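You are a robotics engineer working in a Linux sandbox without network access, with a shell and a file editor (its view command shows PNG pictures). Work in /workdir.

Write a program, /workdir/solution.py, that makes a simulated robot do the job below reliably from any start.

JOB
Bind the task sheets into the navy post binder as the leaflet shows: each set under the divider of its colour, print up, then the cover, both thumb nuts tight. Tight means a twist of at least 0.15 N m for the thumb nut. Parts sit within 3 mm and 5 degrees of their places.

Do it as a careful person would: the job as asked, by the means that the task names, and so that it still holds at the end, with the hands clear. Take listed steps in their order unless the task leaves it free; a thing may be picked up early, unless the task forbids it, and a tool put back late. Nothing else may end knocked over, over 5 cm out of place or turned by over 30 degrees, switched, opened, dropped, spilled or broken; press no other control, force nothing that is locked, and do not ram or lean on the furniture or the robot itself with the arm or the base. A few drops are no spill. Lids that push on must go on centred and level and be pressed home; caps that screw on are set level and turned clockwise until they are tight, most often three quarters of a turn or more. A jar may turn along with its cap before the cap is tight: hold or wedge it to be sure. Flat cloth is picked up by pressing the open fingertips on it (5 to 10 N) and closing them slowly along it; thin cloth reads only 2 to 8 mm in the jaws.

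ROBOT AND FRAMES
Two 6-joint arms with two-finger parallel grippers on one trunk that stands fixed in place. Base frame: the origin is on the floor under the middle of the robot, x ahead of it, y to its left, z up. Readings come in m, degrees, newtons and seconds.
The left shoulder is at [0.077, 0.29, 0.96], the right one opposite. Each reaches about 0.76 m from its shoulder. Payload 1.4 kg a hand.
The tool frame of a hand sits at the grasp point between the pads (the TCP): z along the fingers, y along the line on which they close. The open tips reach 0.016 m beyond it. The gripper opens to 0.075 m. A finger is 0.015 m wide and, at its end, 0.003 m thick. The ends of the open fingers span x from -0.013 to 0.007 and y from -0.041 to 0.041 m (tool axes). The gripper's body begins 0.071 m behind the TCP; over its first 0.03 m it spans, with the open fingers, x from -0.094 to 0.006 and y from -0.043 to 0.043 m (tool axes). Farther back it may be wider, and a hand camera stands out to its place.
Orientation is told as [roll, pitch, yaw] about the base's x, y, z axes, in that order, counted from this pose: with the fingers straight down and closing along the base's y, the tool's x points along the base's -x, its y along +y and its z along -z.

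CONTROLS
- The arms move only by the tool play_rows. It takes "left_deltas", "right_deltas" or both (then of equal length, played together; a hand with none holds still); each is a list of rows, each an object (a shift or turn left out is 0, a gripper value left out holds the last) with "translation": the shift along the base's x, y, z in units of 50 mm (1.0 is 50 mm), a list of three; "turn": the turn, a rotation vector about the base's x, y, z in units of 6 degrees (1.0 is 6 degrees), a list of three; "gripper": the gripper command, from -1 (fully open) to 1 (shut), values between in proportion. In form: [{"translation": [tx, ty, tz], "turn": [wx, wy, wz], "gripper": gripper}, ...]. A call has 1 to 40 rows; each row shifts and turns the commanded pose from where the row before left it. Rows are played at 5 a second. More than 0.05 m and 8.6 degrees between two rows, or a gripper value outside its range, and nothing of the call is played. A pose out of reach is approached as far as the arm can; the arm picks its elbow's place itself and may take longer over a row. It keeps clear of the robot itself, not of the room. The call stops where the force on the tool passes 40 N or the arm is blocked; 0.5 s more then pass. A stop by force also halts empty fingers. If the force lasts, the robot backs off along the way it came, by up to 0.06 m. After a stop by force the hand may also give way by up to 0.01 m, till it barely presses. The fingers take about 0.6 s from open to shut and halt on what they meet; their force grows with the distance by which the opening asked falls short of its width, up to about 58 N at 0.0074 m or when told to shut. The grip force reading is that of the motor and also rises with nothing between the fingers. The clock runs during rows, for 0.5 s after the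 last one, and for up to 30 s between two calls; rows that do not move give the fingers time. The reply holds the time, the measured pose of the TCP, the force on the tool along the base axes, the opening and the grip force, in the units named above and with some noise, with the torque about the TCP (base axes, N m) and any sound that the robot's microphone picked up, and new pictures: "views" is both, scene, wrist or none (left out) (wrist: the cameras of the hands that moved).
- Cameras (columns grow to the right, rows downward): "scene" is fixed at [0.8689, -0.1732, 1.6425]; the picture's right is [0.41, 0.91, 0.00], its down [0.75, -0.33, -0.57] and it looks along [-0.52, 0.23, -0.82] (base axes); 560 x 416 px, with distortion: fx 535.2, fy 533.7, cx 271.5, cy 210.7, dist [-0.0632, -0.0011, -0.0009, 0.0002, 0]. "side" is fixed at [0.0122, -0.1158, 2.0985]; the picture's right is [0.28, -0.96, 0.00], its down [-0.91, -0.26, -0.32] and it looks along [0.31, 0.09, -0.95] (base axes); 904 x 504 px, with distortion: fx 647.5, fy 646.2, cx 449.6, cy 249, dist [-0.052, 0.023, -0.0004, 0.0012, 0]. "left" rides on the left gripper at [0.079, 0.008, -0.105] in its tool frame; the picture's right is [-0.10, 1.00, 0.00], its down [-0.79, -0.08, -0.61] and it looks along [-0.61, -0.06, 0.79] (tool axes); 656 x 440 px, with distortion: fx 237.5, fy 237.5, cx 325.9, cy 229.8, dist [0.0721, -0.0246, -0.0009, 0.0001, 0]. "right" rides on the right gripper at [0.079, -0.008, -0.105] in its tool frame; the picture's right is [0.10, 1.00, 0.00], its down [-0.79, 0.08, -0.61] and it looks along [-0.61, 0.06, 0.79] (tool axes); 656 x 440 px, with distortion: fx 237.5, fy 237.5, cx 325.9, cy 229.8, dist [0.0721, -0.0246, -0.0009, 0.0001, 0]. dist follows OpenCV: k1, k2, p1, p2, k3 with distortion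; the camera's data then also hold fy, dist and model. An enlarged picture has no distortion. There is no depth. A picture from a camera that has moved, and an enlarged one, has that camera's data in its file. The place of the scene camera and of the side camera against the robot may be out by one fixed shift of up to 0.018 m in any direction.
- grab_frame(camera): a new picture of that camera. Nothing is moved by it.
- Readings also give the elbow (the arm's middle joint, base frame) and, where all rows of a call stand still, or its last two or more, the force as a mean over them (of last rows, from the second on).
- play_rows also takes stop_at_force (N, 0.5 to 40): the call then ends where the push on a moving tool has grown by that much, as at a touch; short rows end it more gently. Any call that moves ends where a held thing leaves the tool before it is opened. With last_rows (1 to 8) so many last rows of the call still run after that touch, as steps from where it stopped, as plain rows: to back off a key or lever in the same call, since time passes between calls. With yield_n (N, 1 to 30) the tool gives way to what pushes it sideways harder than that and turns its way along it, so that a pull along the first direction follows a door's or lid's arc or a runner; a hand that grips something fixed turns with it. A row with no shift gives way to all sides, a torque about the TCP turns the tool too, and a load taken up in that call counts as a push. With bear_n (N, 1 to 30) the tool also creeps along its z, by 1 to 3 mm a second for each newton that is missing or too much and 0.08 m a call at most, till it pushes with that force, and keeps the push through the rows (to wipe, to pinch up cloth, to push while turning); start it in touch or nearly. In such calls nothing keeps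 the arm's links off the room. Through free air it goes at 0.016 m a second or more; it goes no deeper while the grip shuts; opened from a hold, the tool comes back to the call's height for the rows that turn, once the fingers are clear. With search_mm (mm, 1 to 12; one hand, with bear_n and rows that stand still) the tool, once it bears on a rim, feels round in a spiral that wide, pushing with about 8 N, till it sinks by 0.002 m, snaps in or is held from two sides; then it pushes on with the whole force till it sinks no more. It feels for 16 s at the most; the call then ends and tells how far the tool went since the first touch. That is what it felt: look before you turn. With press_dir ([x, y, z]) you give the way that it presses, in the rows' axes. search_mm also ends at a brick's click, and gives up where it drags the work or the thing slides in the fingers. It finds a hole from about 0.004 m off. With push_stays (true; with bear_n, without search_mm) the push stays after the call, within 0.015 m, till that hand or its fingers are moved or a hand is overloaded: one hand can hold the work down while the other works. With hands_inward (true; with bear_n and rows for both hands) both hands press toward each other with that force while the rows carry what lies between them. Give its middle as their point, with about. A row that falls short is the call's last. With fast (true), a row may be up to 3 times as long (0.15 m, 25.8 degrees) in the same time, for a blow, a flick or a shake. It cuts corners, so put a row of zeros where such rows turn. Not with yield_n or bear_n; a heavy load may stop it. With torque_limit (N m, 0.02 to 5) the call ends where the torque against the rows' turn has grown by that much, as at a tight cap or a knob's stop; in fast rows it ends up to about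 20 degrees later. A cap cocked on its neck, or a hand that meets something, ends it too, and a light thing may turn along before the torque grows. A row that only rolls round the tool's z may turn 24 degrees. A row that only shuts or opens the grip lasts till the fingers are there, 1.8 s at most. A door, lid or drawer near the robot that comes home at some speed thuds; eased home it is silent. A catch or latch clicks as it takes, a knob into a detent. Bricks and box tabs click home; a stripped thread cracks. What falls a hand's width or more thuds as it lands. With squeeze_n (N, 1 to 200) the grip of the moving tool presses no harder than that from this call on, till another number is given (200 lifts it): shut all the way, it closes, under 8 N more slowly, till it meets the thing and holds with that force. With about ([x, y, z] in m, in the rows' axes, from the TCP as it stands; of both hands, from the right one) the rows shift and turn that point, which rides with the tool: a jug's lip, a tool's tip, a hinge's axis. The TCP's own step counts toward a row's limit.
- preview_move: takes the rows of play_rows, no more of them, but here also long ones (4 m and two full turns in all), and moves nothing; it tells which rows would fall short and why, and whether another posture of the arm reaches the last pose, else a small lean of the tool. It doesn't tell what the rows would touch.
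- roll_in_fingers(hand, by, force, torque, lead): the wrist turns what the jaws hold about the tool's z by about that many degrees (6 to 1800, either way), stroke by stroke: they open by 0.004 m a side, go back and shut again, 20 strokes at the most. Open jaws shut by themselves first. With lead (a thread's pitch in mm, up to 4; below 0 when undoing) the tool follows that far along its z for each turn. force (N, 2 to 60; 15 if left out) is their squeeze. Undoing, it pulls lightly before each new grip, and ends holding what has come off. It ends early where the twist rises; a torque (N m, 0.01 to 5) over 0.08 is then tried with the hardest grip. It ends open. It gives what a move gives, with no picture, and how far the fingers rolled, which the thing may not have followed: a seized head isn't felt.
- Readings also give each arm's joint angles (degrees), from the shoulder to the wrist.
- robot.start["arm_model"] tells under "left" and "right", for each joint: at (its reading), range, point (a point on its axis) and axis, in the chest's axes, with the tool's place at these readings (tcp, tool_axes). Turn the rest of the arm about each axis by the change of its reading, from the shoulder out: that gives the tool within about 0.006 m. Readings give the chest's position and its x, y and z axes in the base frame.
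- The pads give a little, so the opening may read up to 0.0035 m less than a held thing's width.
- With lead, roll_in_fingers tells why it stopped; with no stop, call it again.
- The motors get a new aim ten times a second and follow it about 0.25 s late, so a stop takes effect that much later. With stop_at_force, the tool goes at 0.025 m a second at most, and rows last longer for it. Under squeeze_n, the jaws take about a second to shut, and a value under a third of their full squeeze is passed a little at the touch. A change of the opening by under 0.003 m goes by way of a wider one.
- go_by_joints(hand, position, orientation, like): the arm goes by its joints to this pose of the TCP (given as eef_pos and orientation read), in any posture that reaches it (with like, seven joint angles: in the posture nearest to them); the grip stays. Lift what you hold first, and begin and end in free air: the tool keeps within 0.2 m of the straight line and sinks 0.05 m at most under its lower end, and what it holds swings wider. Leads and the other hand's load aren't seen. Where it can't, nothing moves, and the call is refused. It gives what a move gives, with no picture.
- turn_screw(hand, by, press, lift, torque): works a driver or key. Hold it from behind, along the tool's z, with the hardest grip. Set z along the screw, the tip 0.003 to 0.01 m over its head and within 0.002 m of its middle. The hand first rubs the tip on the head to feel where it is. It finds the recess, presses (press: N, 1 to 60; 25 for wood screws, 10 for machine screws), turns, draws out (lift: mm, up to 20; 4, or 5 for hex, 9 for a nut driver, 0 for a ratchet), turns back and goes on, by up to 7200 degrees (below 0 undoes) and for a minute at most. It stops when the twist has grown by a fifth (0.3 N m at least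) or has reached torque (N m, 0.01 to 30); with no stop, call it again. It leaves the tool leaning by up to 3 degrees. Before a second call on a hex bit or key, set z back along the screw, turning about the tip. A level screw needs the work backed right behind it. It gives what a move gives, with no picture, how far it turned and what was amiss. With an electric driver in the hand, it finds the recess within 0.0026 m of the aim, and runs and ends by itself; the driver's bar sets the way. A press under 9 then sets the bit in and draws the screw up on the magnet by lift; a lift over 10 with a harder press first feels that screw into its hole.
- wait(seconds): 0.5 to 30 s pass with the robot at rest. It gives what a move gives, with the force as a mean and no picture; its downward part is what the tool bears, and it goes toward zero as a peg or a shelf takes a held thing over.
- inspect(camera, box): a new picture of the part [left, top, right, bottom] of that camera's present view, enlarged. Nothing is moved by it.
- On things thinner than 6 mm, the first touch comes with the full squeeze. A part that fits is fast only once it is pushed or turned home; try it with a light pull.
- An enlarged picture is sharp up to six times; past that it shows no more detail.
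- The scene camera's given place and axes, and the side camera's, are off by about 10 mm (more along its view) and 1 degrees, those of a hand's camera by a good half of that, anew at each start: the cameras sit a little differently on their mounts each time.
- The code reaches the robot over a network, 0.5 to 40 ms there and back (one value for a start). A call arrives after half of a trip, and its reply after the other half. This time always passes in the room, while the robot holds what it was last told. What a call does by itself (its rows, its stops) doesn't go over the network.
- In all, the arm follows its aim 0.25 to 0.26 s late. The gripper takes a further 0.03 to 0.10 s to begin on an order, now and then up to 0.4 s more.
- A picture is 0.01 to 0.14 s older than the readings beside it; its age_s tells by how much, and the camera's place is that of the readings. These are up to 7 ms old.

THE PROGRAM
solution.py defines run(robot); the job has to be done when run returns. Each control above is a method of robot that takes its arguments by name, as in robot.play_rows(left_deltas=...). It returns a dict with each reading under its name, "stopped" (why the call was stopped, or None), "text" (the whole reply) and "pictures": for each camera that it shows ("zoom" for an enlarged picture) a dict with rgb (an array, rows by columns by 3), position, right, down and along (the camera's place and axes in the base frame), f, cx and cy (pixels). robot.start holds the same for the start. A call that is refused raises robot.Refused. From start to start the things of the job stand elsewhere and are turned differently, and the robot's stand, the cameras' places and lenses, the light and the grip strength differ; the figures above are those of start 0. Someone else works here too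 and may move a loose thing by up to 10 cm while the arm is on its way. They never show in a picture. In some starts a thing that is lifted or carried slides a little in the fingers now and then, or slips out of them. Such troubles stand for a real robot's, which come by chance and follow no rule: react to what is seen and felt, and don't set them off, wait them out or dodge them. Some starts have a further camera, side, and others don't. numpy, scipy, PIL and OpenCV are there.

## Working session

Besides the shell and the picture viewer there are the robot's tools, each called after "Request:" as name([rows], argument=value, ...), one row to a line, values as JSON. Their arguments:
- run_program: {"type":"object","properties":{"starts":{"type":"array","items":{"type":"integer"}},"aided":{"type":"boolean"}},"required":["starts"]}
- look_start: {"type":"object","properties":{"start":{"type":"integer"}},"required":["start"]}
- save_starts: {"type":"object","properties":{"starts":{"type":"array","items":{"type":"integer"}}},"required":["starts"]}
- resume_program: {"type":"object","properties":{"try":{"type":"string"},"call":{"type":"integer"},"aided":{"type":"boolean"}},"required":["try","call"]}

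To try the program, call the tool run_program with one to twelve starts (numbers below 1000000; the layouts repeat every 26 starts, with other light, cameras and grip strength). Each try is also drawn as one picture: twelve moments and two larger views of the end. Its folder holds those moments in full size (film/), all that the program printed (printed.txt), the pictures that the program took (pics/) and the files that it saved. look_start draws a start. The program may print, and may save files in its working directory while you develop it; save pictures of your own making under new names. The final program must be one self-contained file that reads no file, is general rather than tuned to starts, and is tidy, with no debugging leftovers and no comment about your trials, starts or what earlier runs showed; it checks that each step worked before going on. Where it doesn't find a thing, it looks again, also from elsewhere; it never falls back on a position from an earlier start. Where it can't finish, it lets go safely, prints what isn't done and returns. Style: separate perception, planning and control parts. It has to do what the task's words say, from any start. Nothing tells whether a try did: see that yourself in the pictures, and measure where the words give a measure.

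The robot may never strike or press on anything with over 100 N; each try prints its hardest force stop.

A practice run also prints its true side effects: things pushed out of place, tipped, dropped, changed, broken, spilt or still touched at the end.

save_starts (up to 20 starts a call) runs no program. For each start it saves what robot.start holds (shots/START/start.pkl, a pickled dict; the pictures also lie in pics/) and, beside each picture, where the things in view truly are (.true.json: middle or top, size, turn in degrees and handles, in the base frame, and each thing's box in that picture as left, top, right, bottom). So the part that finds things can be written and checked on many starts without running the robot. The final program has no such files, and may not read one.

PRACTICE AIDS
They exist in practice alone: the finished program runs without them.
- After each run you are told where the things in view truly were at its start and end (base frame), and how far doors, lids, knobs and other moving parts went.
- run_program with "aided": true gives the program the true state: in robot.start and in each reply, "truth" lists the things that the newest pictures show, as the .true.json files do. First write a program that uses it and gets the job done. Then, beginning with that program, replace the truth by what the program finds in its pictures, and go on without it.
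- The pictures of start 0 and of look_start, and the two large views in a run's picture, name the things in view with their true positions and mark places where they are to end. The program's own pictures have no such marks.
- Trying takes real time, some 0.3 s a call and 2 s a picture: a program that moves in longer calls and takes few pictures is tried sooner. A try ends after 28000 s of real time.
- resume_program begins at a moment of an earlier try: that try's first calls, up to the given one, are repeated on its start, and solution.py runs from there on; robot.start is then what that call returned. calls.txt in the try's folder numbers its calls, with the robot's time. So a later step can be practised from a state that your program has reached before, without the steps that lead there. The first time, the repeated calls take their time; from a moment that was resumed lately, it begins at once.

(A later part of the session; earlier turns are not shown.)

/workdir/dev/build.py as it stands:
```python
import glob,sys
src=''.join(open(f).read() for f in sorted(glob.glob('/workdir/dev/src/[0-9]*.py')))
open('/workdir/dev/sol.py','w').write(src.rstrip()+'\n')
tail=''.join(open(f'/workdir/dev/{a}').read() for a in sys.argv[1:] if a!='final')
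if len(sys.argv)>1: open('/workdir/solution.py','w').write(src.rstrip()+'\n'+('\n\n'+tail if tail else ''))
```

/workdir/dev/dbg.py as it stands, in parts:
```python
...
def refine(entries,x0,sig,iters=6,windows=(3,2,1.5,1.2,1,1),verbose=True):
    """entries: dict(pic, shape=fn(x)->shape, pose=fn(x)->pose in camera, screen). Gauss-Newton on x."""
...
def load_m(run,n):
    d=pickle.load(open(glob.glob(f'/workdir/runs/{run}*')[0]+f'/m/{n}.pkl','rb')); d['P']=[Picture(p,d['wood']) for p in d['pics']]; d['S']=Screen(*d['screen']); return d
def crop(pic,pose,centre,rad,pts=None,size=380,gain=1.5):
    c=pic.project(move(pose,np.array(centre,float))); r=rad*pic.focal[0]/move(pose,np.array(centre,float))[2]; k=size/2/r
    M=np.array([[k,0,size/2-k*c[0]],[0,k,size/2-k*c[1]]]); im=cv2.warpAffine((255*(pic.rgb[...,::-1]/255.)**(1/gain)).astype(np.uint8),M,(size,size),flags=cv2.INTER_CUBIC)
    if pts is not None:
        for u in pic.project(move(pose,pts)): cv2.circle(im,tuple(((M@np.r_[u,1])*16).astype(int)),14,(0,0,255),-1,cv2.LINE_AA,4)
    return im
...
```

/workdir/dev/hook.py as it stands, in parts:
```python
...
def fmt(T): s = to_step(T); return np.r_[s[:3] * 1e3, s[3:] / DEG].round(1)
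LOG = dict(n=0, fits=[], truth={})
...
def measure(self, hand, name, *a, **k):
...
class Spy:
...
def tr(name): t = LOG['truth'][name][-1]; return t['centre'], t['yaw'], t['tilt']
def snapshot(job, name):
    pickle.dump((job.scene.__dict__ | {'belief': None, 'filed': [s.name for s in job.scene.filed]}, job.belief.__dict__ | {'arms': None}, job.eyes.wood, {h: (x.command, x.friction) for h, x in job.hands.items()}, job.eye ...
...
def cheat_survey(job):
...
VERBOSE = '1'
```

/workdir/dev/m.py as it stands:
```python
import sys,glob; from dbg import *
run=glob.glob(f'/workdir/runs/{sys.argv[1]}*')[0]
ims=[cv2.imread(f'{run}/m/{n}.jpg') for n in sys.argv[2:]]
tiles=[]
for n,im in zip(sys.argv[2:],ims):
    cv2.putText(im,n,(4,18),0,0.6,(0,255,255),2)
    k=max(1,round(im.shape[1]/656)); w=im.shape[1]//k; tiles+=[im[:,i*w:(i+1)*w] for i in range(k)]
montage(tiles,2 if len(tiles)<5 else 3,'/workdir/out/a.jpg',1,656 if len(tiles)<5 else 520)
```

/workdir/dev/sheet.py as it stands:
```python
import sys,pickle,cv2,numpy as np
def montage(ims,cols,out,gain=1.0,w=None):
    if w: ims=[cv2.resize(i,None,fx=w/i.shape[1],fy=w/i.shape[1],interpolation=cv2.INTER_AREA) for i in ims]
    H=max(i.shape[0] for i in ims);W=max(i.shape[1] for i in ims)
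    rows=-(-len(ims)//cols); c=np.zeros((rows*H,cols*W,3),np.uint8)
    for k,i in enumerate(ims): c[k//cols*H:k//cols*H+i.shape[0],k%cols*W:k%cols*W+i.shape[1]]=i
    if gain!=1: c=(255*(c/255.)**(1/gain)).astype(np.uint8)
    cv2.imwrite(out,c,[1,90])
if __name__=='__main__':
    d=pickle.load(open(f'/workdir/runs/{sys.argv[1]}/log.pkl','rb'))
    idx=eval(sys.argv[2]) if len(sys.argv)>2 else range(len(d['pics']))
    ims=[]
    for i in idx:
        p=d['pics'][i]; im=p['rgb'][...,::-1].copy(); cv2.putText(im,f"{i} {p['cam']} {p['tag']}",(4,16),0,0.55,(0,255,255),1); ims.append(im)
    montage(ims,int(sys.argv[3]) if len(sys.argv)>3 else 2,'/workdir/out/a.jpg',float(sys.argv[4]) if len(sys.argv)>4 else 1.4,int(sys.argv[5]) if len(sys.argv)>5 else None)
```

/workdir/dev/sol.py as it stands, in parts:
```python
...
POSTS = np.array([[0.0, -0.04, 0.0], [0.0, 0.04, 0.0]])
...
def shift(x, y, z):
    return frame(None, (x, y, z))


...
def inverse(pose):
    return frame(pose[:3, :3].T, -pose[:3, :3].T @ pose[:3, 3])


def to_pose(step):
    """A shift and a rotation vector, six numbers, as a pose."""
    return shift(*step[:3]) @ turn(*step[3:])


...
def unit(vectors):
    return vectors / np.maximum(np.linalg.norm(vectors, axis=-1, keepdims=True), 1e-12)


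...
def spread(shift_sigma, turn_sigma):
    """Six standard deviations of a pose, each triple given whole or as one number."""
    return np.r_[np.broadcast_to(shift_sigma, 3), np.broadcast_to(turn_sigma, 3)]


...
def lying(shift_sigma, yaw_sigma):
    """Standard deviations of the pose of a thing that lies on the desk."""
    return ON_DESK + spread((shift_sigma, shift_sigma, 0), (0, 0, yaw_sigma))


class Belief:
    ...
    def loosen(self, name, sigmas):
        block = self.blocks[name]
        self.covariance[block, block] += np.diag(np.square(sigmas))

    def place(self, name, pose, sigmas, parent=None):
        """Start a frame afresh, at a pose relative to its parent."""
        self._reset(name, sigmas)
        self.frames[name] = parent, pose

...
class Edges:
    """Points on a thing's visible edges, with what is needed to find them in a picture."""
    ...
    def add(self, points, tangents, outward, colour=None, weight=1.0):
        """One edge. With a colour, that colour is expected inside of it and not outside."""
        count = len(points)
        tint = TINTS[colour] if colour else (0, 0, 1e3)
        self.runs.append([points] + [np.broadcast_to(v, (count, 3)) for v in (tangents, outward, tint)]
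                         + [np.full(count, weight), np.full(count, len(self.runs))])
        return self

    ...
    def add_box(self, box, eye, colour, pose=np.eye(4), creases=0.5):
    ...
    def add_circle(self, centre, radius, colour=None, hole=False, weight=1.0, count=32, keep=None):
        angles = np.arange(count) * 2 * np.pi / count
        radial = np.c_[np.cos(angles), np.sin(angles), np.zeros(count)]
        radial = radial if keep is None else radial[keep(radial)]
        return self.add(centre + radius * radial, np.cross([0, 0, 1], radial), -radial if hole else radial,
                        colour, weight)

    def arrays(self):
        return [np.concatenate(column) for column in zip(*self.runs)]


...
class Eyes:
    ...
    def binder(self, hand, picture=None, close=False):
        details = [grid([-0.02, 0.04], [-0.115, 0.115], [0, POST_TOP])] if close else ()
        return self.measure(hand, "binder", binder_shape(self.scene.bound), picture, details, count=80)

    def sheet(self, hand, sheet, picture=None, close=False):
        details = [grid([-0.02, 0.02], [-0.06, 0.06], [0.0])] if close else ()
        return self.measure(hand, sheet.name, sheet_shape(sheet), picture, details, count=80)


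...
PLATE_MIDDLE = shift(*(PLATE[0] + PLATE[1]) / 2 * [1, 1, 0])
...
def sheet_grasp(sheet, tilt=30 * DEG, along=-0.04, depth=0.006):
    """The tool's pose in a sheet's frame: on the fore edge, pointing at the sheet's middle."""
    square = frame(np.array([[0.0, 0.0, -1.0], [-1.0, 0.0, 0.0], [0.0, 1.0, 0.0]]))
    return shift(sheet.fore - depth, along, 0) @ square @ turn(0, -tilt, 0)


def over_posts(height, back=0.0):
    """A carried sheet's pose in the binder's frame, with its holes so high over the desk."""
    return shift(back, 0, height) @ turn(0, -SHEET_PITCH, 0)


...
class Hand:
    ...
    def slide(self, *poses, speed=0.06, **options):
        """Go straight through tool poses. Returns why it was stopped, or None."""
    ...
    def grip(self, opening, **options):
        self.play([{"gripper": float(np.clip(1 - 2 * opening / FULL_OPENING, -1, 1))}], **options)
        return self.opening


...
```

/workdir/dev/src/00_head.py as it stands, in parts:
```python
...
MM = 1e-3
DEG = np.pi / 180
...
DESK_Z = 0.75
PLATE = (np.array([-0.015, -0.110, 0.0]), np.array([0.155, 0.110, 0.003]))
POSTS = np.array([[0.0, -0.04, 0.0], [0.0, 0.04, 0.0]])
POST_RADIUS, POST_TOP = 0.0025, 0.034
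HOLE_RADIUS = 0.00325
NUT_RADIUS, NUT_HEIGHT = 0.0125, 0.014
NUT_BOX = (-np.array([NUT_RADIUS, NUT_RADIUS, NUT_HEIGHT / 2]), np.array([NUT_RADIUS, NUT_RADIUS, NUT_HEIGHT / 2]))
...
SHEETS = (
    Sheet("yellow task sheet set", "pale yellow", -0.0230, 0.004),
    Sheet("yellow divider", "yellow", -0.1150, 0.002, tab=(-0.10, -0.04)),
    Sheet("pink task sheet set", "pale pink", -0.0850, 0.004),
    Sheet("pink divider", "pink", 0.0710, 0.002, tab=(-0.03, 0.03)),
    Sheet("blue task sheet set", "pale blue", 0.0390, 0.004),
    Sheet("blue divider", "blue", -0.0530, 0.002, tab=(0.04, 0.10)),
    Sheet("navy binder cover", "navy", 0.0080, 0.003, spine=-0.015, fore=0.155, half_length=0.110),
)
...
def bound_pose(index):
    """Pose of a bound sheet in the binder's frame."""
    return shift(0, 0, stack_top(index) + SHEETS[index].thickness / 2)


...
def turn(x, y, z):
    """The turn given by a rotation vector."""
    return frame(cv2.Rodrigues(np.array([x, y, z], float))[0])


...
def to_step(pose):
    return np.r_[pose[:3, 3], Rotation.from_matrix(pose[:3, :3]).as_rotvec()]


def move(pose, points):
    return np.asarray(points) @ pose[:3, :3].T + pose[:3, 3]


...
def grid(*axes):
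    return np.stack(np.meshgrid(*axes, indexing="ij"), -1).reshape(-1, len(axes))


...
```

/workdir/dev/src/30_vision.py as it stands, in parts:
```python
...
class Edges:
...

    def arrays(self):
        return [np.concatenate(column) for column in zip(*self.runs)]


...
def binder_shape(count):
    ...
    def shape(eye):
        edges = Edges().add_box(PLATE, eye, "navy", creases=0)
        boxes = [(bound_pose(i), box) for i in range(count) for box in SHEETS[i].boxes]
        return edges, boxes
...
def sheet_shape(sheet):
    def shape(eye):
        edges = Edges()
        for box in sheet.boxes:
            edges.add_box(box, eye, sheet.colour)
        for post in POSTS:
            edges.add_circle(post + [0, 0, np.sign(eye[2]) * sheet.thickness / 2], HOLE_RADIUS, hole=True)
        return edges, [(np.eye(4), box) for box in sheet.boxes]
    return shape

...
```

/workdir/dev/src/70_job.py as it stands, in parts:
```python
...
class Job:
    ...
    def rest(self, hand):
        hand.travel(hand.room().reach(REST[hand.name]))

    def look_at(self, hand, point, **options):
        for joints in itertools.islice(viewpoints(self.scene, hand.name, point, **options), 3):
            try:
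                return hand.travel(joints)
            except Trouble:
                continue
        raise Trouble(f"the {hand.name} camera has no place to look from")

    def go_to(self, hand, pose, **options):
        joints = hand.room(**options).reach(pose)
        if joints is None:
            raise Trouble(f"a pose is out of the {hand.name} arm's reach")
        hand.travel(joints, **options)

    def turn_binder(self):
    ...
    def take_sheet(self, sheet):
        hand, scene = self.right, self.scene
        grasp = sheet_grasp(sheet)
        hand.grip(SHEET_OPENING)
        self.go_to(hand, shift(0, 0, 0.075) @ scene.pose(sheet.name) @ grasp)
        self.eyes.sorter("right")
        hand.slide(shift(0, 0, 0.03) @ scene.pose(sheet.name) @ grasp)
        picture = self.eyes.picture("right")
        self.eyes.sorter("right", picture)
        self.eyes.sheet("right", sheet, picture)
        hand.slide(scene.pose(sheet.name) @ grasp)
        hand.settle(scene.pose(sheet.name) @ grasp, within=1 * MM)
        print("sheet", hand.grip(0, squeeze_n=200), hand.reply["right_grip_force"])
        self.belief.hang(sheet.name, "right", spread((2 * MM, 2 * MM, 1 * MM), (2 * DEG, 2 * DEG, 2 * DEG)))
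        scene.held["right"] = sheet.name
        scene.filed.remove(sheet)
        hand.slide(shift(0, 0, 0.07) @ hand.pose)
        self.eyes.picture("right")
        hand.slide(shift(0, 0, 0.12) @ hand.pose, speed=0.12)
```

View /workdir/out/a.jpg

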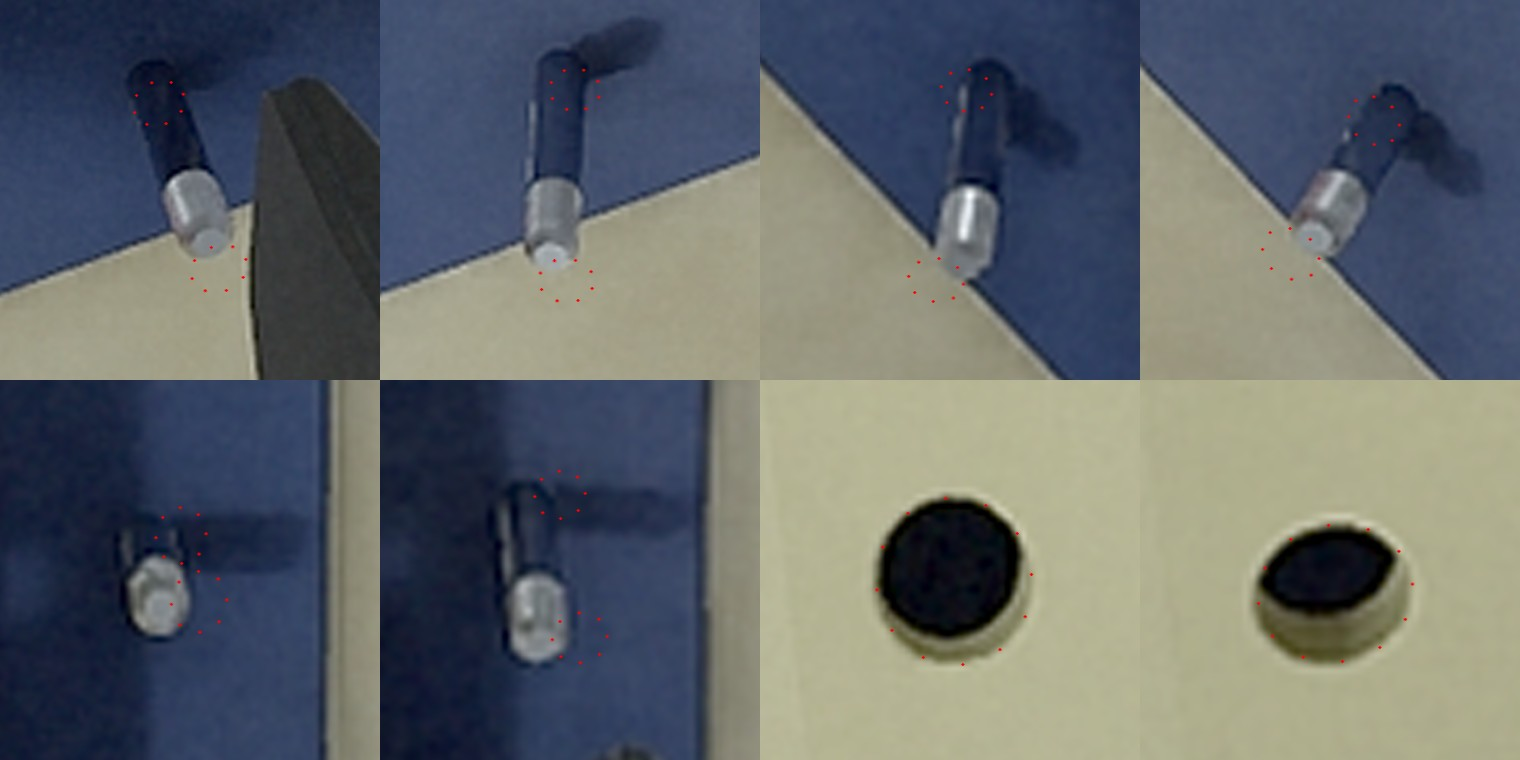

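```bash
cd /workdir; cat > dev/t.py <<'E'
from dbg import *
def shp(x):
    def shape(eye):
        plate=(np.array([-x[0],-.11,0]),np.array([.17-x[0],.11,x[6]]))
        e=Edges().add_box(plate,eye,'navy',creases=0)
        for p in POSTS*[1,x[7]/.04,1]:
            to=unit((eye-p)*[1,1,0]); side=np.array([-to[1],to[0],0])
            for s in (-1,1):
                e.add(p+s*x[1]*side+np.outer(np.linspace(x[2]+.001,x[3]-.001,8),[0,0,1]),[0,0,1.],s*side,weight=3)
            e.add_circle(p+[0,0,x[2]],x[1],count=24,keep=lambda r:r@to>0.3,weight=3)
            e.add_circle(p+[0,0,x[4]],x[5],count=16,weight=3)
        return e,[]
    return shape
D=[load_m('008',n) for n in (6,8,20)]; E=[]
for k,d in enumerate(D):
    for pic in d['P']: E.append(dict(pic=pic,screen=d['S'],shape=shp,pose=lambda x,k=k:D[k]['pose']@shift(.003,0,0)@to_pose(x[8+6*k:14+6*k])))
x,e=refine(E,np.r_[.018,.0026,.024,.032,.0335,.0015,.003,.04,np.zeros(18)],np.r_[np.full(8,.002),np.tile(spread(.003,.01),3)],iters=8,windows=(2,2,1.5,1.2,1))
print(x[:8]*1e3,e[:8]*1e3)
ims=[]
for q in E[1::2]:
    pose=q['pose'](x)
    for p in POSTS: ims.append(crop(q['pic'],pose,p+[0,0,.026],0.011,shp(x)(inverse(pose)[:3,3])[0].arrays()[0]))
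montage(ims,3,'/workdir/out/a.jpg')
E
python3 dev/t.py
```

```text
0 1654 0.901 0.417
1 1654 0.946 0.306
2 1652 0.949 0.294
3 1652 0.952 0.292
4 1652 0.951 0.292
5 1652 0.952 0.293
6 1652 0.951 0.293
7 1652 0.951 0.293
[18.19  2.44 24.99 32.   33.93  1.5   2.43 39.96] [0.08 0.02 0.96 2.   0.96 0.02 0.96 0.03]
```

View /workdir/out/a.jpg

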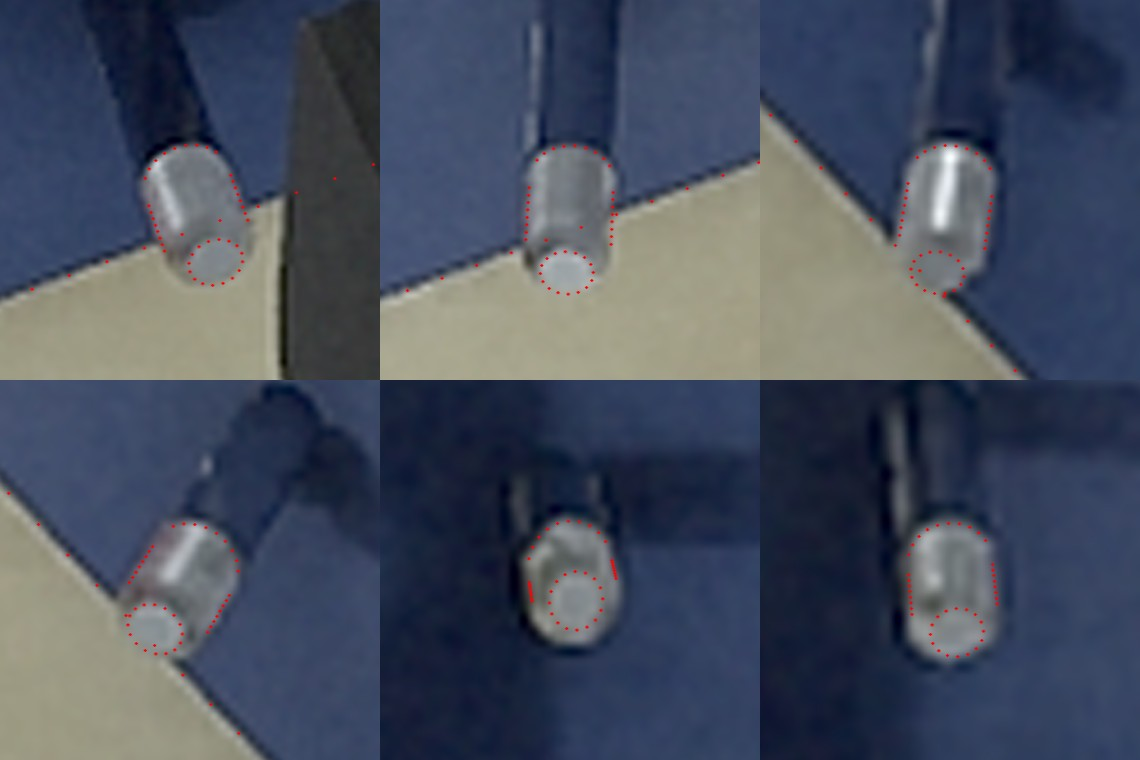

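```bash
cd /workdir/dev/src; python3 - <<'E'
s=open('00_head.py').read()
s=s.replace("np.array([-0.015, -0.110, 0.0]), np.array([0.155, 0.110, 0.003])","np.array([-0.018, -0.110, 0.0]), np.array([0.152, 0.110, 0.0025])")
s=s.replace("spine=-0.015, fore=0.155","spine=-0.018, fore=0.152")
s=s.replace("POST_RADIUS, POST_TOP = 0.0025, 0.034\n","POST_RADIUS, POST_TOP = 0.0025, 0.034\nTHREAD_FOOT, TIP_RADIUS = 0.025, 0.0015     # the bright end of a post, and its flat top\n")
open('00_head.py','w').write(s)
s=open('30_vision.py').read()
s=s.replace('''        boxes = [(bound_pose(i), box)''','''        for post in POSTS:
            edges.add_cylinder(post, POST_RADIUS, THREAD_FOOT, POST_TOP - 2 * MM, eye, weight=2)
            edges.add_circle(post + [0, 0, POST_TOP], TIP_RADIUS, count=12)
        boxes = [(bound_pose(i), box)''')
s=s.replace('''    def arrays(self):''','''    def add_cylinder(self, axis, radius, foot, top, eye, weight=1.0, count=8):
        """The two flanks of an upright cylinder and the near half of its foot."""
        near = unit((eye - axis) * [1, 1, 0])
        angle = np.arccos(min(1.0, radius / np.linalg.norm((eye - axis)[:2])))
        for side in (-angle, angle):
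            outward = move(turn(0, 0, side), near)
            heights = np.outer(foot + (top - foot) * (np.arange(count) + 0.5) / count, [0, 0, 1])
            self.add(axis + radius * outward + heights, np.array([0.0, 0.0, 1.0]), outward, None, weight)
        return self.add_circle(axis + [0, 0, foot], radius, weight=weight, count=3 * count,
                               keep=lambda radial: radial @ near > np.cos(angle) + 0.2)

    def arrays(self):''')
open('30_vision.py','w').write(s)
s=open('70_job.py').read()
s+='''    def hole_miss(self, sheet):
        """Where a sheet's holes are from the posts' feet, in the binder's axes."""
        return move(self.scene.pose(sheet.name, "binder"), POSTS) - POSTS

    def steer(self, sheet, height, back=0.0, speed=0.05):
        """Bring the carried sheet's holes over the posts, as far as the belief tells."""
        in_hand = self.scene.pose(sheet.name, "right")
        pose = self.scene.pose("binder") @ over_posts(height, back) @ inverse(in_hand)
        stopped = self.right.slide(pose, speed=speed)
        return pose, stopped

    def lay_sheet(self, sheet):
        hand, scene = self.right, self.scene
        self.go_to(hand, scene.pose("binder") @ over_posts(0.06, 0.035) @ inverse(scene.pose(sheet.name, "right")))
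        self.look_at(self.left, move(scene.pose("binder"), [0.02, 0, 0.04]))
        picture = self.eyes.picture("left")
        self.eyes.binder("left", picture, close=True)
        self.eyes.sheet("left", sheet, picture, close=True)
        print("in hand", to_step(scene.pose(sheet.name, "right") @ sheet_grasp(sheet)) * 1e3)
        touch = POST_TOP + sheet.thickness / 2
        self.steer(sheet, touch + 0.012)
        for height in (0.004, 0.003, 0.003, 0.003, 0.003):
            self.steer(sheet, touch + height)
            self.eyes.sheet("left", sheet, close=True)
            miss = self.hole_miss(sheet)
            print("miss", (miss - [0, 0, touch]).ravel() * 1e3)
            if np.abs(miss[:, :2]).max() < 0.5 * MM:
                break
        for height in (-0.003, -0.009):
            self.steer(sheet, touch + height, speed=0.02)
            self.eyes.sheet("left", sheet, close=True)
            print("down", (self.hole_miss(sheet) - [0, 0, touch]).ravel() * 1e3, hand.reply["right_ft_force"])
        hand.grip(sheet.thickness + 0.008)
        self.eyes.picture("left")
        away = move(scene.pose("binder"), [0.05, 0, 0.004]) - scene.pose("binder")[:3, 3]
        hand.slide(shift(*away) @ hand.pose, speed=0.04)
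        scene.held["right"] = None
        self.belief.place(sheet.name, bound_pose(scene.bound), spread((1 * MM, 1 * MM, 3 * MM), (1 * DEG, 2 * DEG, 1 * DEG)), "binder")
        self.belief.loosen("binder", lying(2 * MM, 1 * DEG))
        hand.slide(shift(0, 0, 0.03) @ hand.pose)
        picture = self.eyes.picture("left")
        scene.bound += 1
        self.eyes.binder("left", picture, close=True)
        self.eyes.measure("left", sheet.name, sheet_shape(sheet), picture, [grid([-0.02, 0.02], [-0.06, 0.06], [0.0])], without=["binder"])
        print("lies", to_step(inverse(bound_pose(scene.bound - 1)) @ scene.pose(sheet.name, "binder")) * 1e3)
        self.rest(self.left)


'''
s=s.replace("speed=0.12)\n\n\n    def hole_miss","speed=0.12)\n\n    def hole_miss")
open('70_job.py','w').write(s)
E
cd ..; cat > e1.py <<'E'
def run(robot):
    global VERBOSE; VERBOSE = ''
    job = Job(Spy(robot)); sc = job.scene
    cheat_survey(job)
    job.rest(job.right)
    job.turn_binder(); print(tr('navy post binder'), fmt(sc.pose('binder') @ PLATE_MIDDLE))
    job.rest(job.left)
    snapshot(job, 'turned')
    for sh in SHEETS:
        print('==', sh.name, LOG['n'])
        job.take_sheet(sh)
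        job.lay_sheet(sh); print(tr(sh.name), tr('navy post binder'))
    job.rest(job.right)
    snapshot(job, 'filed')
E
cd ..; python3 dev/build.py hook.py e1.py
```

```text
(no output)
```

Request:
run_program(starts=[2], aided=true)

```text
start 2: the program crashed; ended at 397 s after 312 calls; force stops 0; side effects: none; picture: runs/009_start2/film.png
truly, at the start (base frame, m): navy post binder middle [0.424, 0.223, 0.767], turned 160.0 degrees; yellow task sheet set middle [0.413, -0.12, 0.83], turned -75.0 degrees; yellow divider middle [0.414, -0.212, 0.837], turned 90.0 degrees; pink task sheet set middle [0.413, -0.182, 0.83], turned -75.0 degrees; pink divider middle [0.413, -0.026, 0.837], turned 90.0 degrees; blue task sheet set middle [0.413, -0.058, 0.83], turned -75.0 degrees; blue divider middle [0.413, -0.15, 0.837], turned 90.0 degrees; navy binder cover middle [0.413, -0.089, 0.841], turned -76.0 degrees; thumb nut middle [0.497, 0.005, 0.763], turned -168.0 degrees; thumb nut middle [0.345, -0.268, 0.757], turned 48.0 degrees; desk sorter middle [0.413, -0.097, 0.776], turned -90.0 degrees; binder leaflet middle [0.672, 0.172, 0.883], turned -90.0 degrees; highlighter cap middle [0.559, -0.361, 0.759], turned 178.0 degrees; glue stick cap middle [0.59, -0.14, 0.831], turned -90.0 degrees; highlighter middle [0.562, -0.313, 0.759], turned 177.0 degrees; glue stick middle [0.59, -0.14, 0.793], turned -90.0 degrees
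truly, at the end (base frame, m): navy post binder middle [0.418, 0.419, 0.767], turned -89.0 degrees; yellow task sheet set middle [0.418, 0.423, 0.756], turned -89.0 degrees; yellow divider middle [0.418, 0.416, 0.759], turned -89.0 degrees; pink task sheet set middle [0.418, 0.424, 0.763], turned -89.0 degrees; pink divider middle [0.418, 0.417, 0.766], turned -89.0 degrees; blue task sheet set middle [0.418, 0.423, 0.769], turned -89.0 degrees; blue divider middle [0.418, 0.416, 0.772], turned -89.0 degrees; navy binder cover middle [0.421, 0.204, 0.751], turned -93.0 degrees; thumb nut middle [0.497, 0.005, 0.763], turned -168.0 degrees; thumb nut middle [0.345, -0.268, 0.757], turned 48.0 degrees; binder leaflet middle [0.672, 0.172, 0.883], turned -90.0 degrees
truly, parts that move: stapler arm turns from 0 (shut) to 9 (open) degrees: -0 at the start, -0 to -0 on the way, -0 at the end
6  1.85 -1.28 -0.16  2.19] [-3.4, -8.3, 3.9]
down [-1.18  0.49 -1.13 -1.14  0.49 -0.52] [0.3, 1.1, 1.9]
lies [ 0.49 -0.76  2.08 -6.29  4.35 -0.33]
([0.418, 0.416, 0.766], -89.0, 0) ([0.418, 0.418, 0.767], -89.0, 0)
== blue task sheet set 68
sheet 0.004 60.2
in hand [-2.35 -0.19 -0.8  -2.24 -3.46  2.16]
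miss [0.41 3.72 5.74 0.82 3.71 5.96]
miss [0.65 2.47 1.32 1.05 2.47 1.12]
miss [ 0.58 -0.78  0.78  0.6  -0.78  0.68]
miss [ 0.15 -0.84  2.49 -0.02 -0.84  2.25]
miss [-0.06  1.3   6.05  0.46  1.3   6.4 ]
down [-1.85 -0.46  0.15 -2.21 -0.46  0.74] [0.4, 1.2, 0.8]
down [-1.32 -0.05 -0.28 -1.62 -0.05  0.05] [-2.4, -3.4, 2.3]
lies [ 0.29 -0.72  2.48 -6.02  3.86  4.43]
([0.418, 0.423, 0.769], -89.0, 0) ([0.418, 0.418, 0.767], -89.0, 0)
== blue divider 82
sheet 0.0009 60.4
in hand [  3.2   -0.26   4.62   1.68 -14.17   3.45]
miss [ 0.02  0.5   9.02 -0.52  0.49  9.66]
miss [-0.15 -0.51  4.4  -0.29 -0.51  4.32]
miss [ 0.69 -0.71 -0.54  0.95 -0.71 -0.76]
miss [ 0.37 -0.71  0.18  0.41 -0.71 -0.08]
miss [-1.21  1.21  8.01 -1.3   1.2   8.84]
down [-1.65  1.07  5.31 -1.64  1.07  5.3 ] [-4.7, -6.9, 5.4]
down [-1.47  1.05  4.84 -1.29  1.04  5.27] [-3.9, -6.7, 7.0]
lies [ 0.9  -0.47  8.21 -2.7   3.45  0.96]
([0.418, 0.416, 0.772], -89.0, 0) ([0.418, 0.419, 0.767], -89.0, 0)
== navy binder cover 96
sheet 0.0023 59.8
  STOP 312 play_rows stopped in row 20 (right hand): the held thing left the tool; the commanded pose is now the measured one
Traceback (most recent call last):
  File "solution.py", line 1392, in run
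    job.lay_sheet(sh); print(tr(sh.name), tr('navy post binder'))
    ~~~~~~~~~~~~~^^^^
  File "solution.py", line 1283, in lay_sheet
    self.go_to(hand, scene.pose("binder") @ over_posts(0.06, 0.035) @ inverse(scene.pose(sheet.name, "right")))
    ~~~~~~~~~~^^^^^^^^^^^^^^^^^^^^^^^^^^^^^^^^^^^^^^^^^^^^^^^^^^^^^^^^^^^^^^^^^^^^^^^^^^^^^^^^^^^^^^^^^^^^^^^^^
  File "solution.py", line 1223, in go_to
    hand.travel(joints, **options)
    ~~~~~~~~~~~^^^^^^^^^^^^^^^^^^^
  File "solution.py", line 1169, in travel
    raise Trouble(f"the {self.name} arm did not get through: {stopped or 'it fell short'}")
<run_path>.Trouble: the right arm did not get through: stopped in row 20 (right hand): the held thing left the tool; the commanded pose is now the measured one
```

```bash
cd /workdir; head -62 runs/009_start2/printed.txt | cut -c1-150; tail -4 runs/009_start2/calls.txt
```

```text
  m9 left sorter: False 0.74 76 d [-0.9 -0.1  1.2 -0.2  0.  -0.1]
binder [-2.1  3.7  0.2  0.1  0.  -0.7] sorter [-3.  -4.3 -0.2 -0.2  0.1 -0.3]
post 0.004 23 23
seen None True
([0.418, 0.419, 0.767], -89.0, 0) [420.4 415.2 750.    0.    0.  -90. ]
snap turned call 36
== yellow task sheet set 16
sheet 0.004 60.1
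in hand [-7.59 -1.02  0.84 -4.58 60.27  5.34]
miss [-0.81  1.8   3.09 -0.36  1.8   2.97]
miss [ 0.06 -0.55 -0.06 -0.1  -0.55  0.04]
miss [ 0.76 -1.12  1.02  0.56 -1.12  0.77]
miss [-0.5   0.63  7.04 -0.26  0.63  7.34]
miss [-0.68 -0.01  2.93 -0.69 -0.01  2.95]
down [-0.5  -1.38 -2.39 -1.02 -1.39 -2.12] [-6.8, -10.9, 5.1]
down [ 1.1  -0.32 -8.12  1.25 -0.32 -8.11] [-3.4, -7.0, 3.1]
lies [  0.63  -0.11   1.28 -13.37   5.6    1.49]
([0.418, 0.422, 0.756], -89.0, 0) ([0.418, 0.418, 0.767], -89.0, 0)
== yellow divider 30
sheet 0.0011 59.9
in hand [-1.99  0.06 -1.32 -5.13 -5.56  2.39]
miss [-1.03 -0.75  3.56 -1.19 -0.75  3.59]
miss [ 0.    0.38 -0.54  0.03  0.38 -0.86]
down [-0.1   0.53  0.26 -0.06  0.53  0.38] [-0.7, -2.9, 3.0]
down [-0.9   1.04 -7.9  -0.86  1.04 -7.67] [-4.4, -8.9, 4.8]
lies [  0.57  -0.72   1.79 -11.47   6.31   0.17]
([0.418, 0.415, 0.759], -89.0, 0) ([0.418, 0.418, 0.767], -89.0, 0)
== pink task sheet set 41
sheet 0.004 60.5
in hand [-5.24 -1.33  4.31 -5.96 43.8   3.55]
miss [0.94 0.35 2.54 1.34 0.35 1.67]
miss [ 0.2  -0.57  2.7   0.03 -0.57  2.81]
miss [-0.8  -0.01  5.19 -0.93 -0.01  5.15]
miss [-0.14 -0.39  0.63 -0.3  -0.39  0.93]
down [-0.77  0.96 -1.29 -0.65  0.96 -0.9 ] [-4.7, -9.0, 4.9]
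down [ 0.46 -0.16 -9.48  0.4  -0.16 -9.51] [-4.2, -7.2, 3.8]
lies [ 0.09 -0.79  1.91 -7.42  1.77  2.06]
([0.418, 0.423, 0.763], -89.0, 0) ([0.418, 0.418, 0.767], -89.0, 0)
== pink divider 54
sheet 0.0011 59.9
in hand [-0.67 -0.54 -3.55 -0.89 -6.08  4.5 ]
miss [-0.06 -0.13  2.52 -0.72 -0.13  2.43]
miss [1.14 1.16 2.05 1.14 1.16 1.99]
miss [0.97 2.01 1.65 1.38 2.01 1.75]
miss [-0.67  0.82  5.34 -0.62  0.82  5.71]
miss [ 0.41 -1.91  0.73  0.12 -1.91  0.54]
down [-1.1  -0.16  1.85 -1.28 -0.16  2.19] [-3.4, -8.3, 3.9]
down [-1.18  0.49 -1.13 -1.14  0.49 -0.52] [0.3, 1.1, 1.9]
lies [ 0.49 -0.76  2.08 -6.29  4.35 -0.33]
([0.418, 0.416, 0.766], -89.0, 0) ([0.418, 0.418, 0.767], -89.0, 0)
== blue task sheet set 68
sheet 0.004 60.2
in hand [-2.35 -0.19 -0.8  -2.24 -3.46  2.16]
miss [0.41 3.72 5.74 0.82 3.71 5.96]
miss [0.65 2.47 1.32 1.05 2.47 1.12]
miss [ 0.58 -0.78  0.78  0.6  -0.78  0.68]
miss [ 0.15 -0.84  2.49 -0.02 -0.84  2.25]
miss [-0.06  1.3   6.05  0.46  1.3   6.4 ]
down [-1.85 -0.46  0.15 -2.21 -0.46  0.74] [0.4, 1.2, 0.8]
down [-1.32 -0.05 -0.28 -1.62 -0.05  0.05] [-2.4, -3.4, 2.3]
lies [ 0.29 -0.72  2.48 -6.02  3.86  4.43]
([0.418, 0.423, 0.769], -89.0, 0) ([0.418, 0.418, 0.767], -89.0, 0)
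309 387.7 s play_rows
310 387.7 s grab_frame
311 391.9 s play_rows
312 396.6 s play_rows
```

View /workdir/runs/009_start2/film.png

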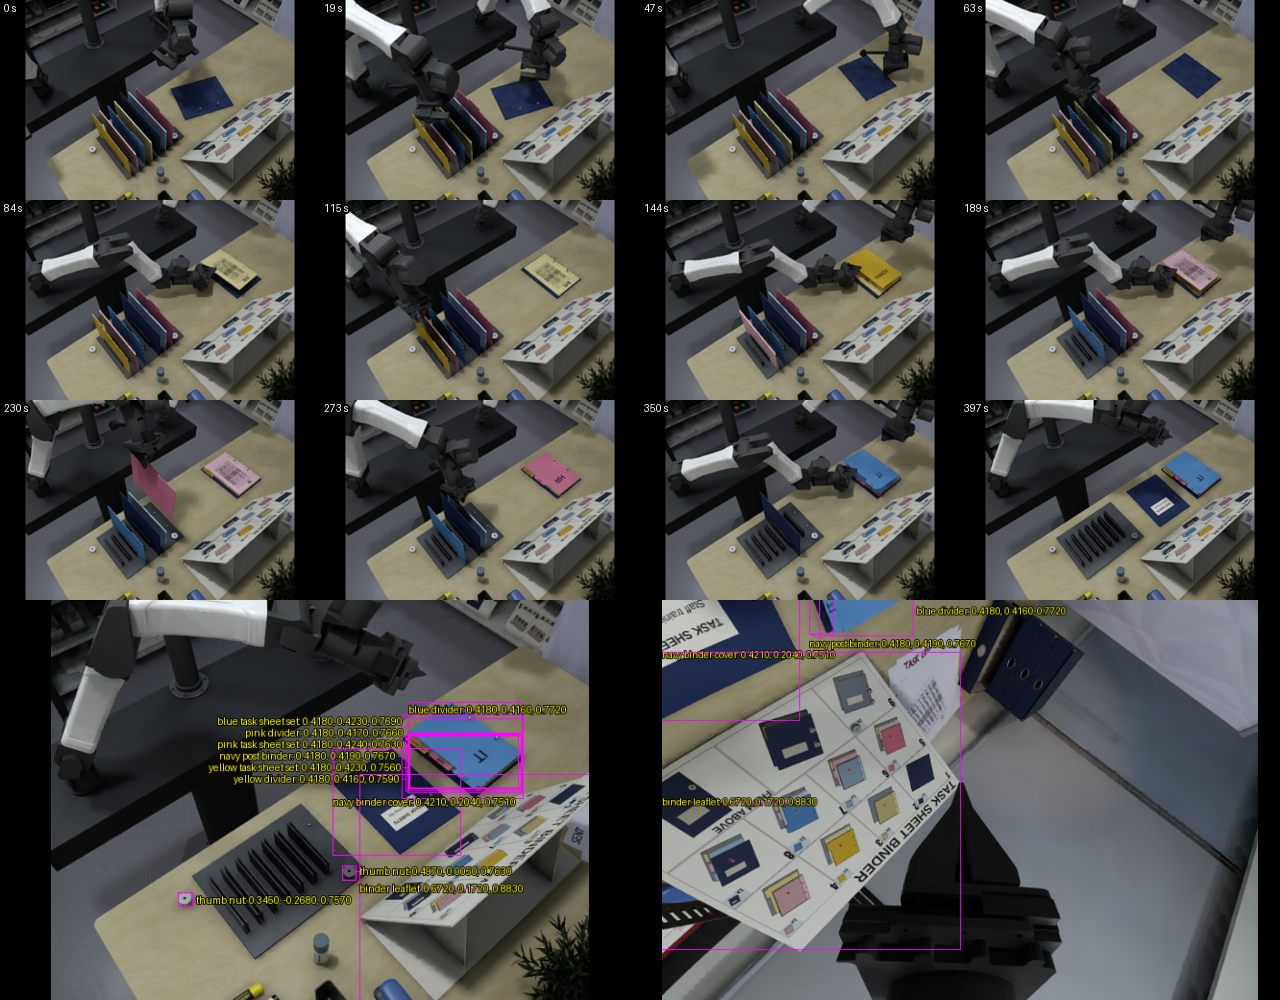

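```bash
cd /workdir; python3 dev/m.py 009 94 96 92; ls runs/009_start2/pics | grep right.png | tr '\n' ' '
```

```text
000_right.png 004_right.png 006_right.png 018_right.png 021_right.png 049_right.png 051_right.png 056_right.png 101_right.png 103_right.png 108_right.png 142_right.png 144_right.png 148_right.png 188_right.png 190_right.png 196_right.png 238_right.png 241_right.png 249_right.png 290_right.png 292_right.png 298_right.png 339_right.png 341_right.png 345_right.png 
```

View /workdir/out/a.jpg

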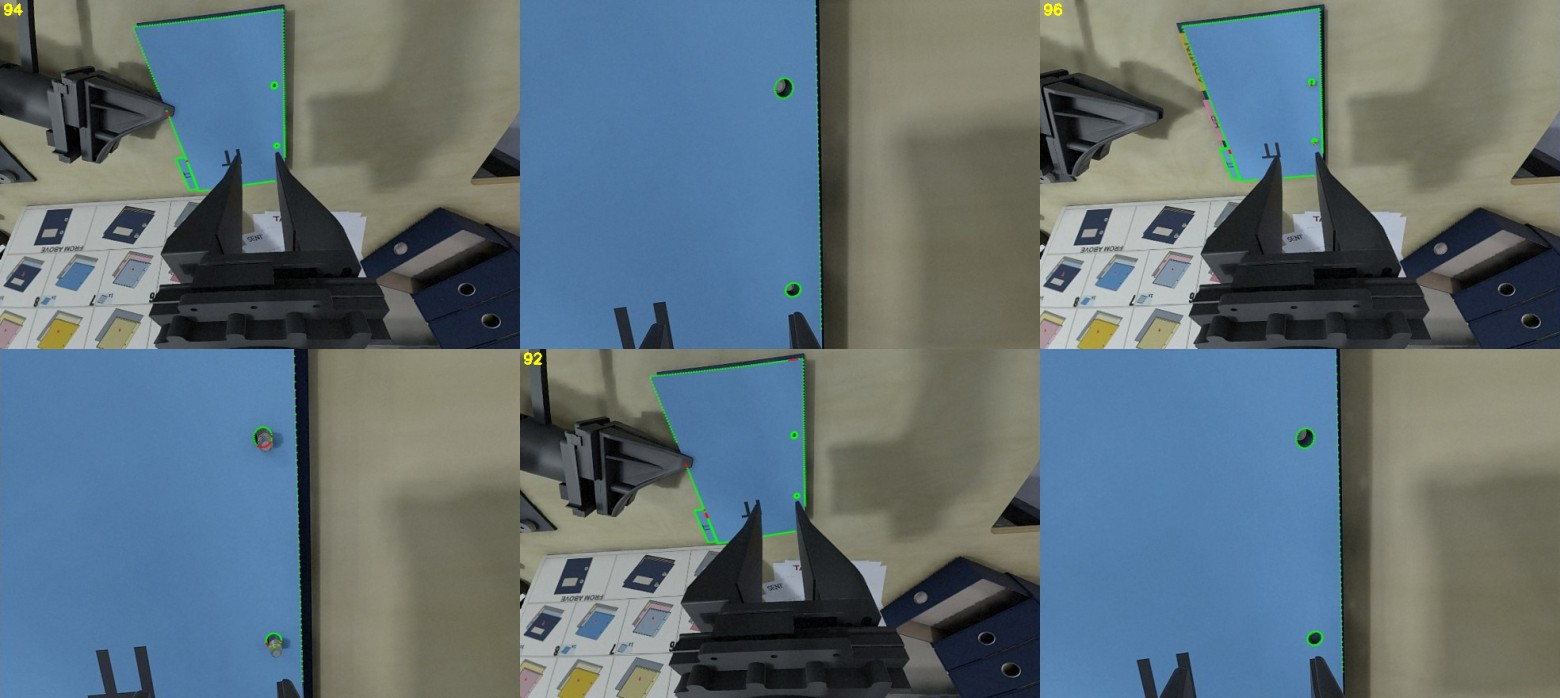

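```bash
cd /workdir; cat > dev/t.py <<'E'
from dbg import *
for n in range(17,97):
    d=load_m('009',n)
    if d['name']=='binder': print(n,d['bound'],round(d['share'],2),fmt(inverse(d['guess'])@d['pose']),(np.sqrt(np.diag(d['cov']))*[1e3,1e3,1e3,57,57,57]).round(2),fmt(d['camera']@d['pose']))
E
python3 dev/t.py; python3 dev/m.py 009 86 95
```

```text
20 0 0.8 [-3.23 -1.71  0.88 -0.11  1.1   0.22] [4.82 5.58 2.62 0.77 0.65 0.85] [419.58 481.19 749.96   0.29   0.22 -89.77]
29 1 0.95 [ 1.23 -0.32  0.28  0.06 -0.02 -0.02] [2.92 3.06 0.8  0.24 0.26 1.42] [419.15 480.39 750.07   0.08   0.02 -89.87]
34 1 0.96 [-4.01 -1.75 -0.29 -0.58  0.89  0.17] [4.59 5.43 2.58 0.76 0.64 0.76] [419.56 480.19 750.04   0.06   0.26 -89.86]
40 2 0.97 [ 0.13  0.28  0.61  0.29 -0.37  0.01] [3.04 3.19 0.86 0.27 0.27 1.42] [419.05 480.81 750.12   0.01  -0.08 -89.85]
45 2 0.95 [-3.17 -1.04  0.54 -0.09  0.57  0.21] [4.55 5.38 2.57 0.75 0.64 0.73] [418.8  480.96 750.16   0.07   0.05 -89.77]
53 3 0.96 [ 0.48  0.49  0.59  0.04 -0.03 -0.19] [2.93 3.1  0.85 0.25 0.23 1.42] [418.49 479.53 750.27  -0.07  -0.04 -89.97]
58 3 0.93 [-3.92 -0.37  0.2   0.02  0.39  0.16] [4.48 5.35 2.55 0.75 0.63 0.72] [417.81 480.41 750.22  -0.08  -0.05 -89.89]
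67 4 0.96 [ 0.21  0.71  0.19 -0.02 -0.02  0.1 ] [2.88 3.03 0.8  0.25 0.22 1.42] [418.69 480.68 750.25  -0.1   -0.01 -89.69]
72 4 0.96 [-2.99 -1.24  0.12 -0.07  0.62  0.11] [4.47 5.33 2.54 0.75 0.63 0.71] [418.38 480.84 750.3    0.08   0.03 -89.63]
81 5 0.95 [ 0.14  1.06  0.71  0.11 -0.06 -0.16] [2.94 3.12 0.86 0.26 0.23 1.42] [419.02 481.17 750.37  -0.01   0.02 -89.76]
86 5 0.91 [-3.4  -1.59 -5.77 -0.29 -0.1   0.23] [4.45 5.29 2.52 0.74 0.63 0.71] [418.49 481.72 749.97  -0.09  -0.12 -89.7 ]
95 6 0.86 [ 0.07  0.02  0.57  0.29  0.24 -0.11] [2.83 2.83 0.45 0.21 0.22 1.41] [417.77 480.93 750.47   0.27  -0.1  -89.73]
```

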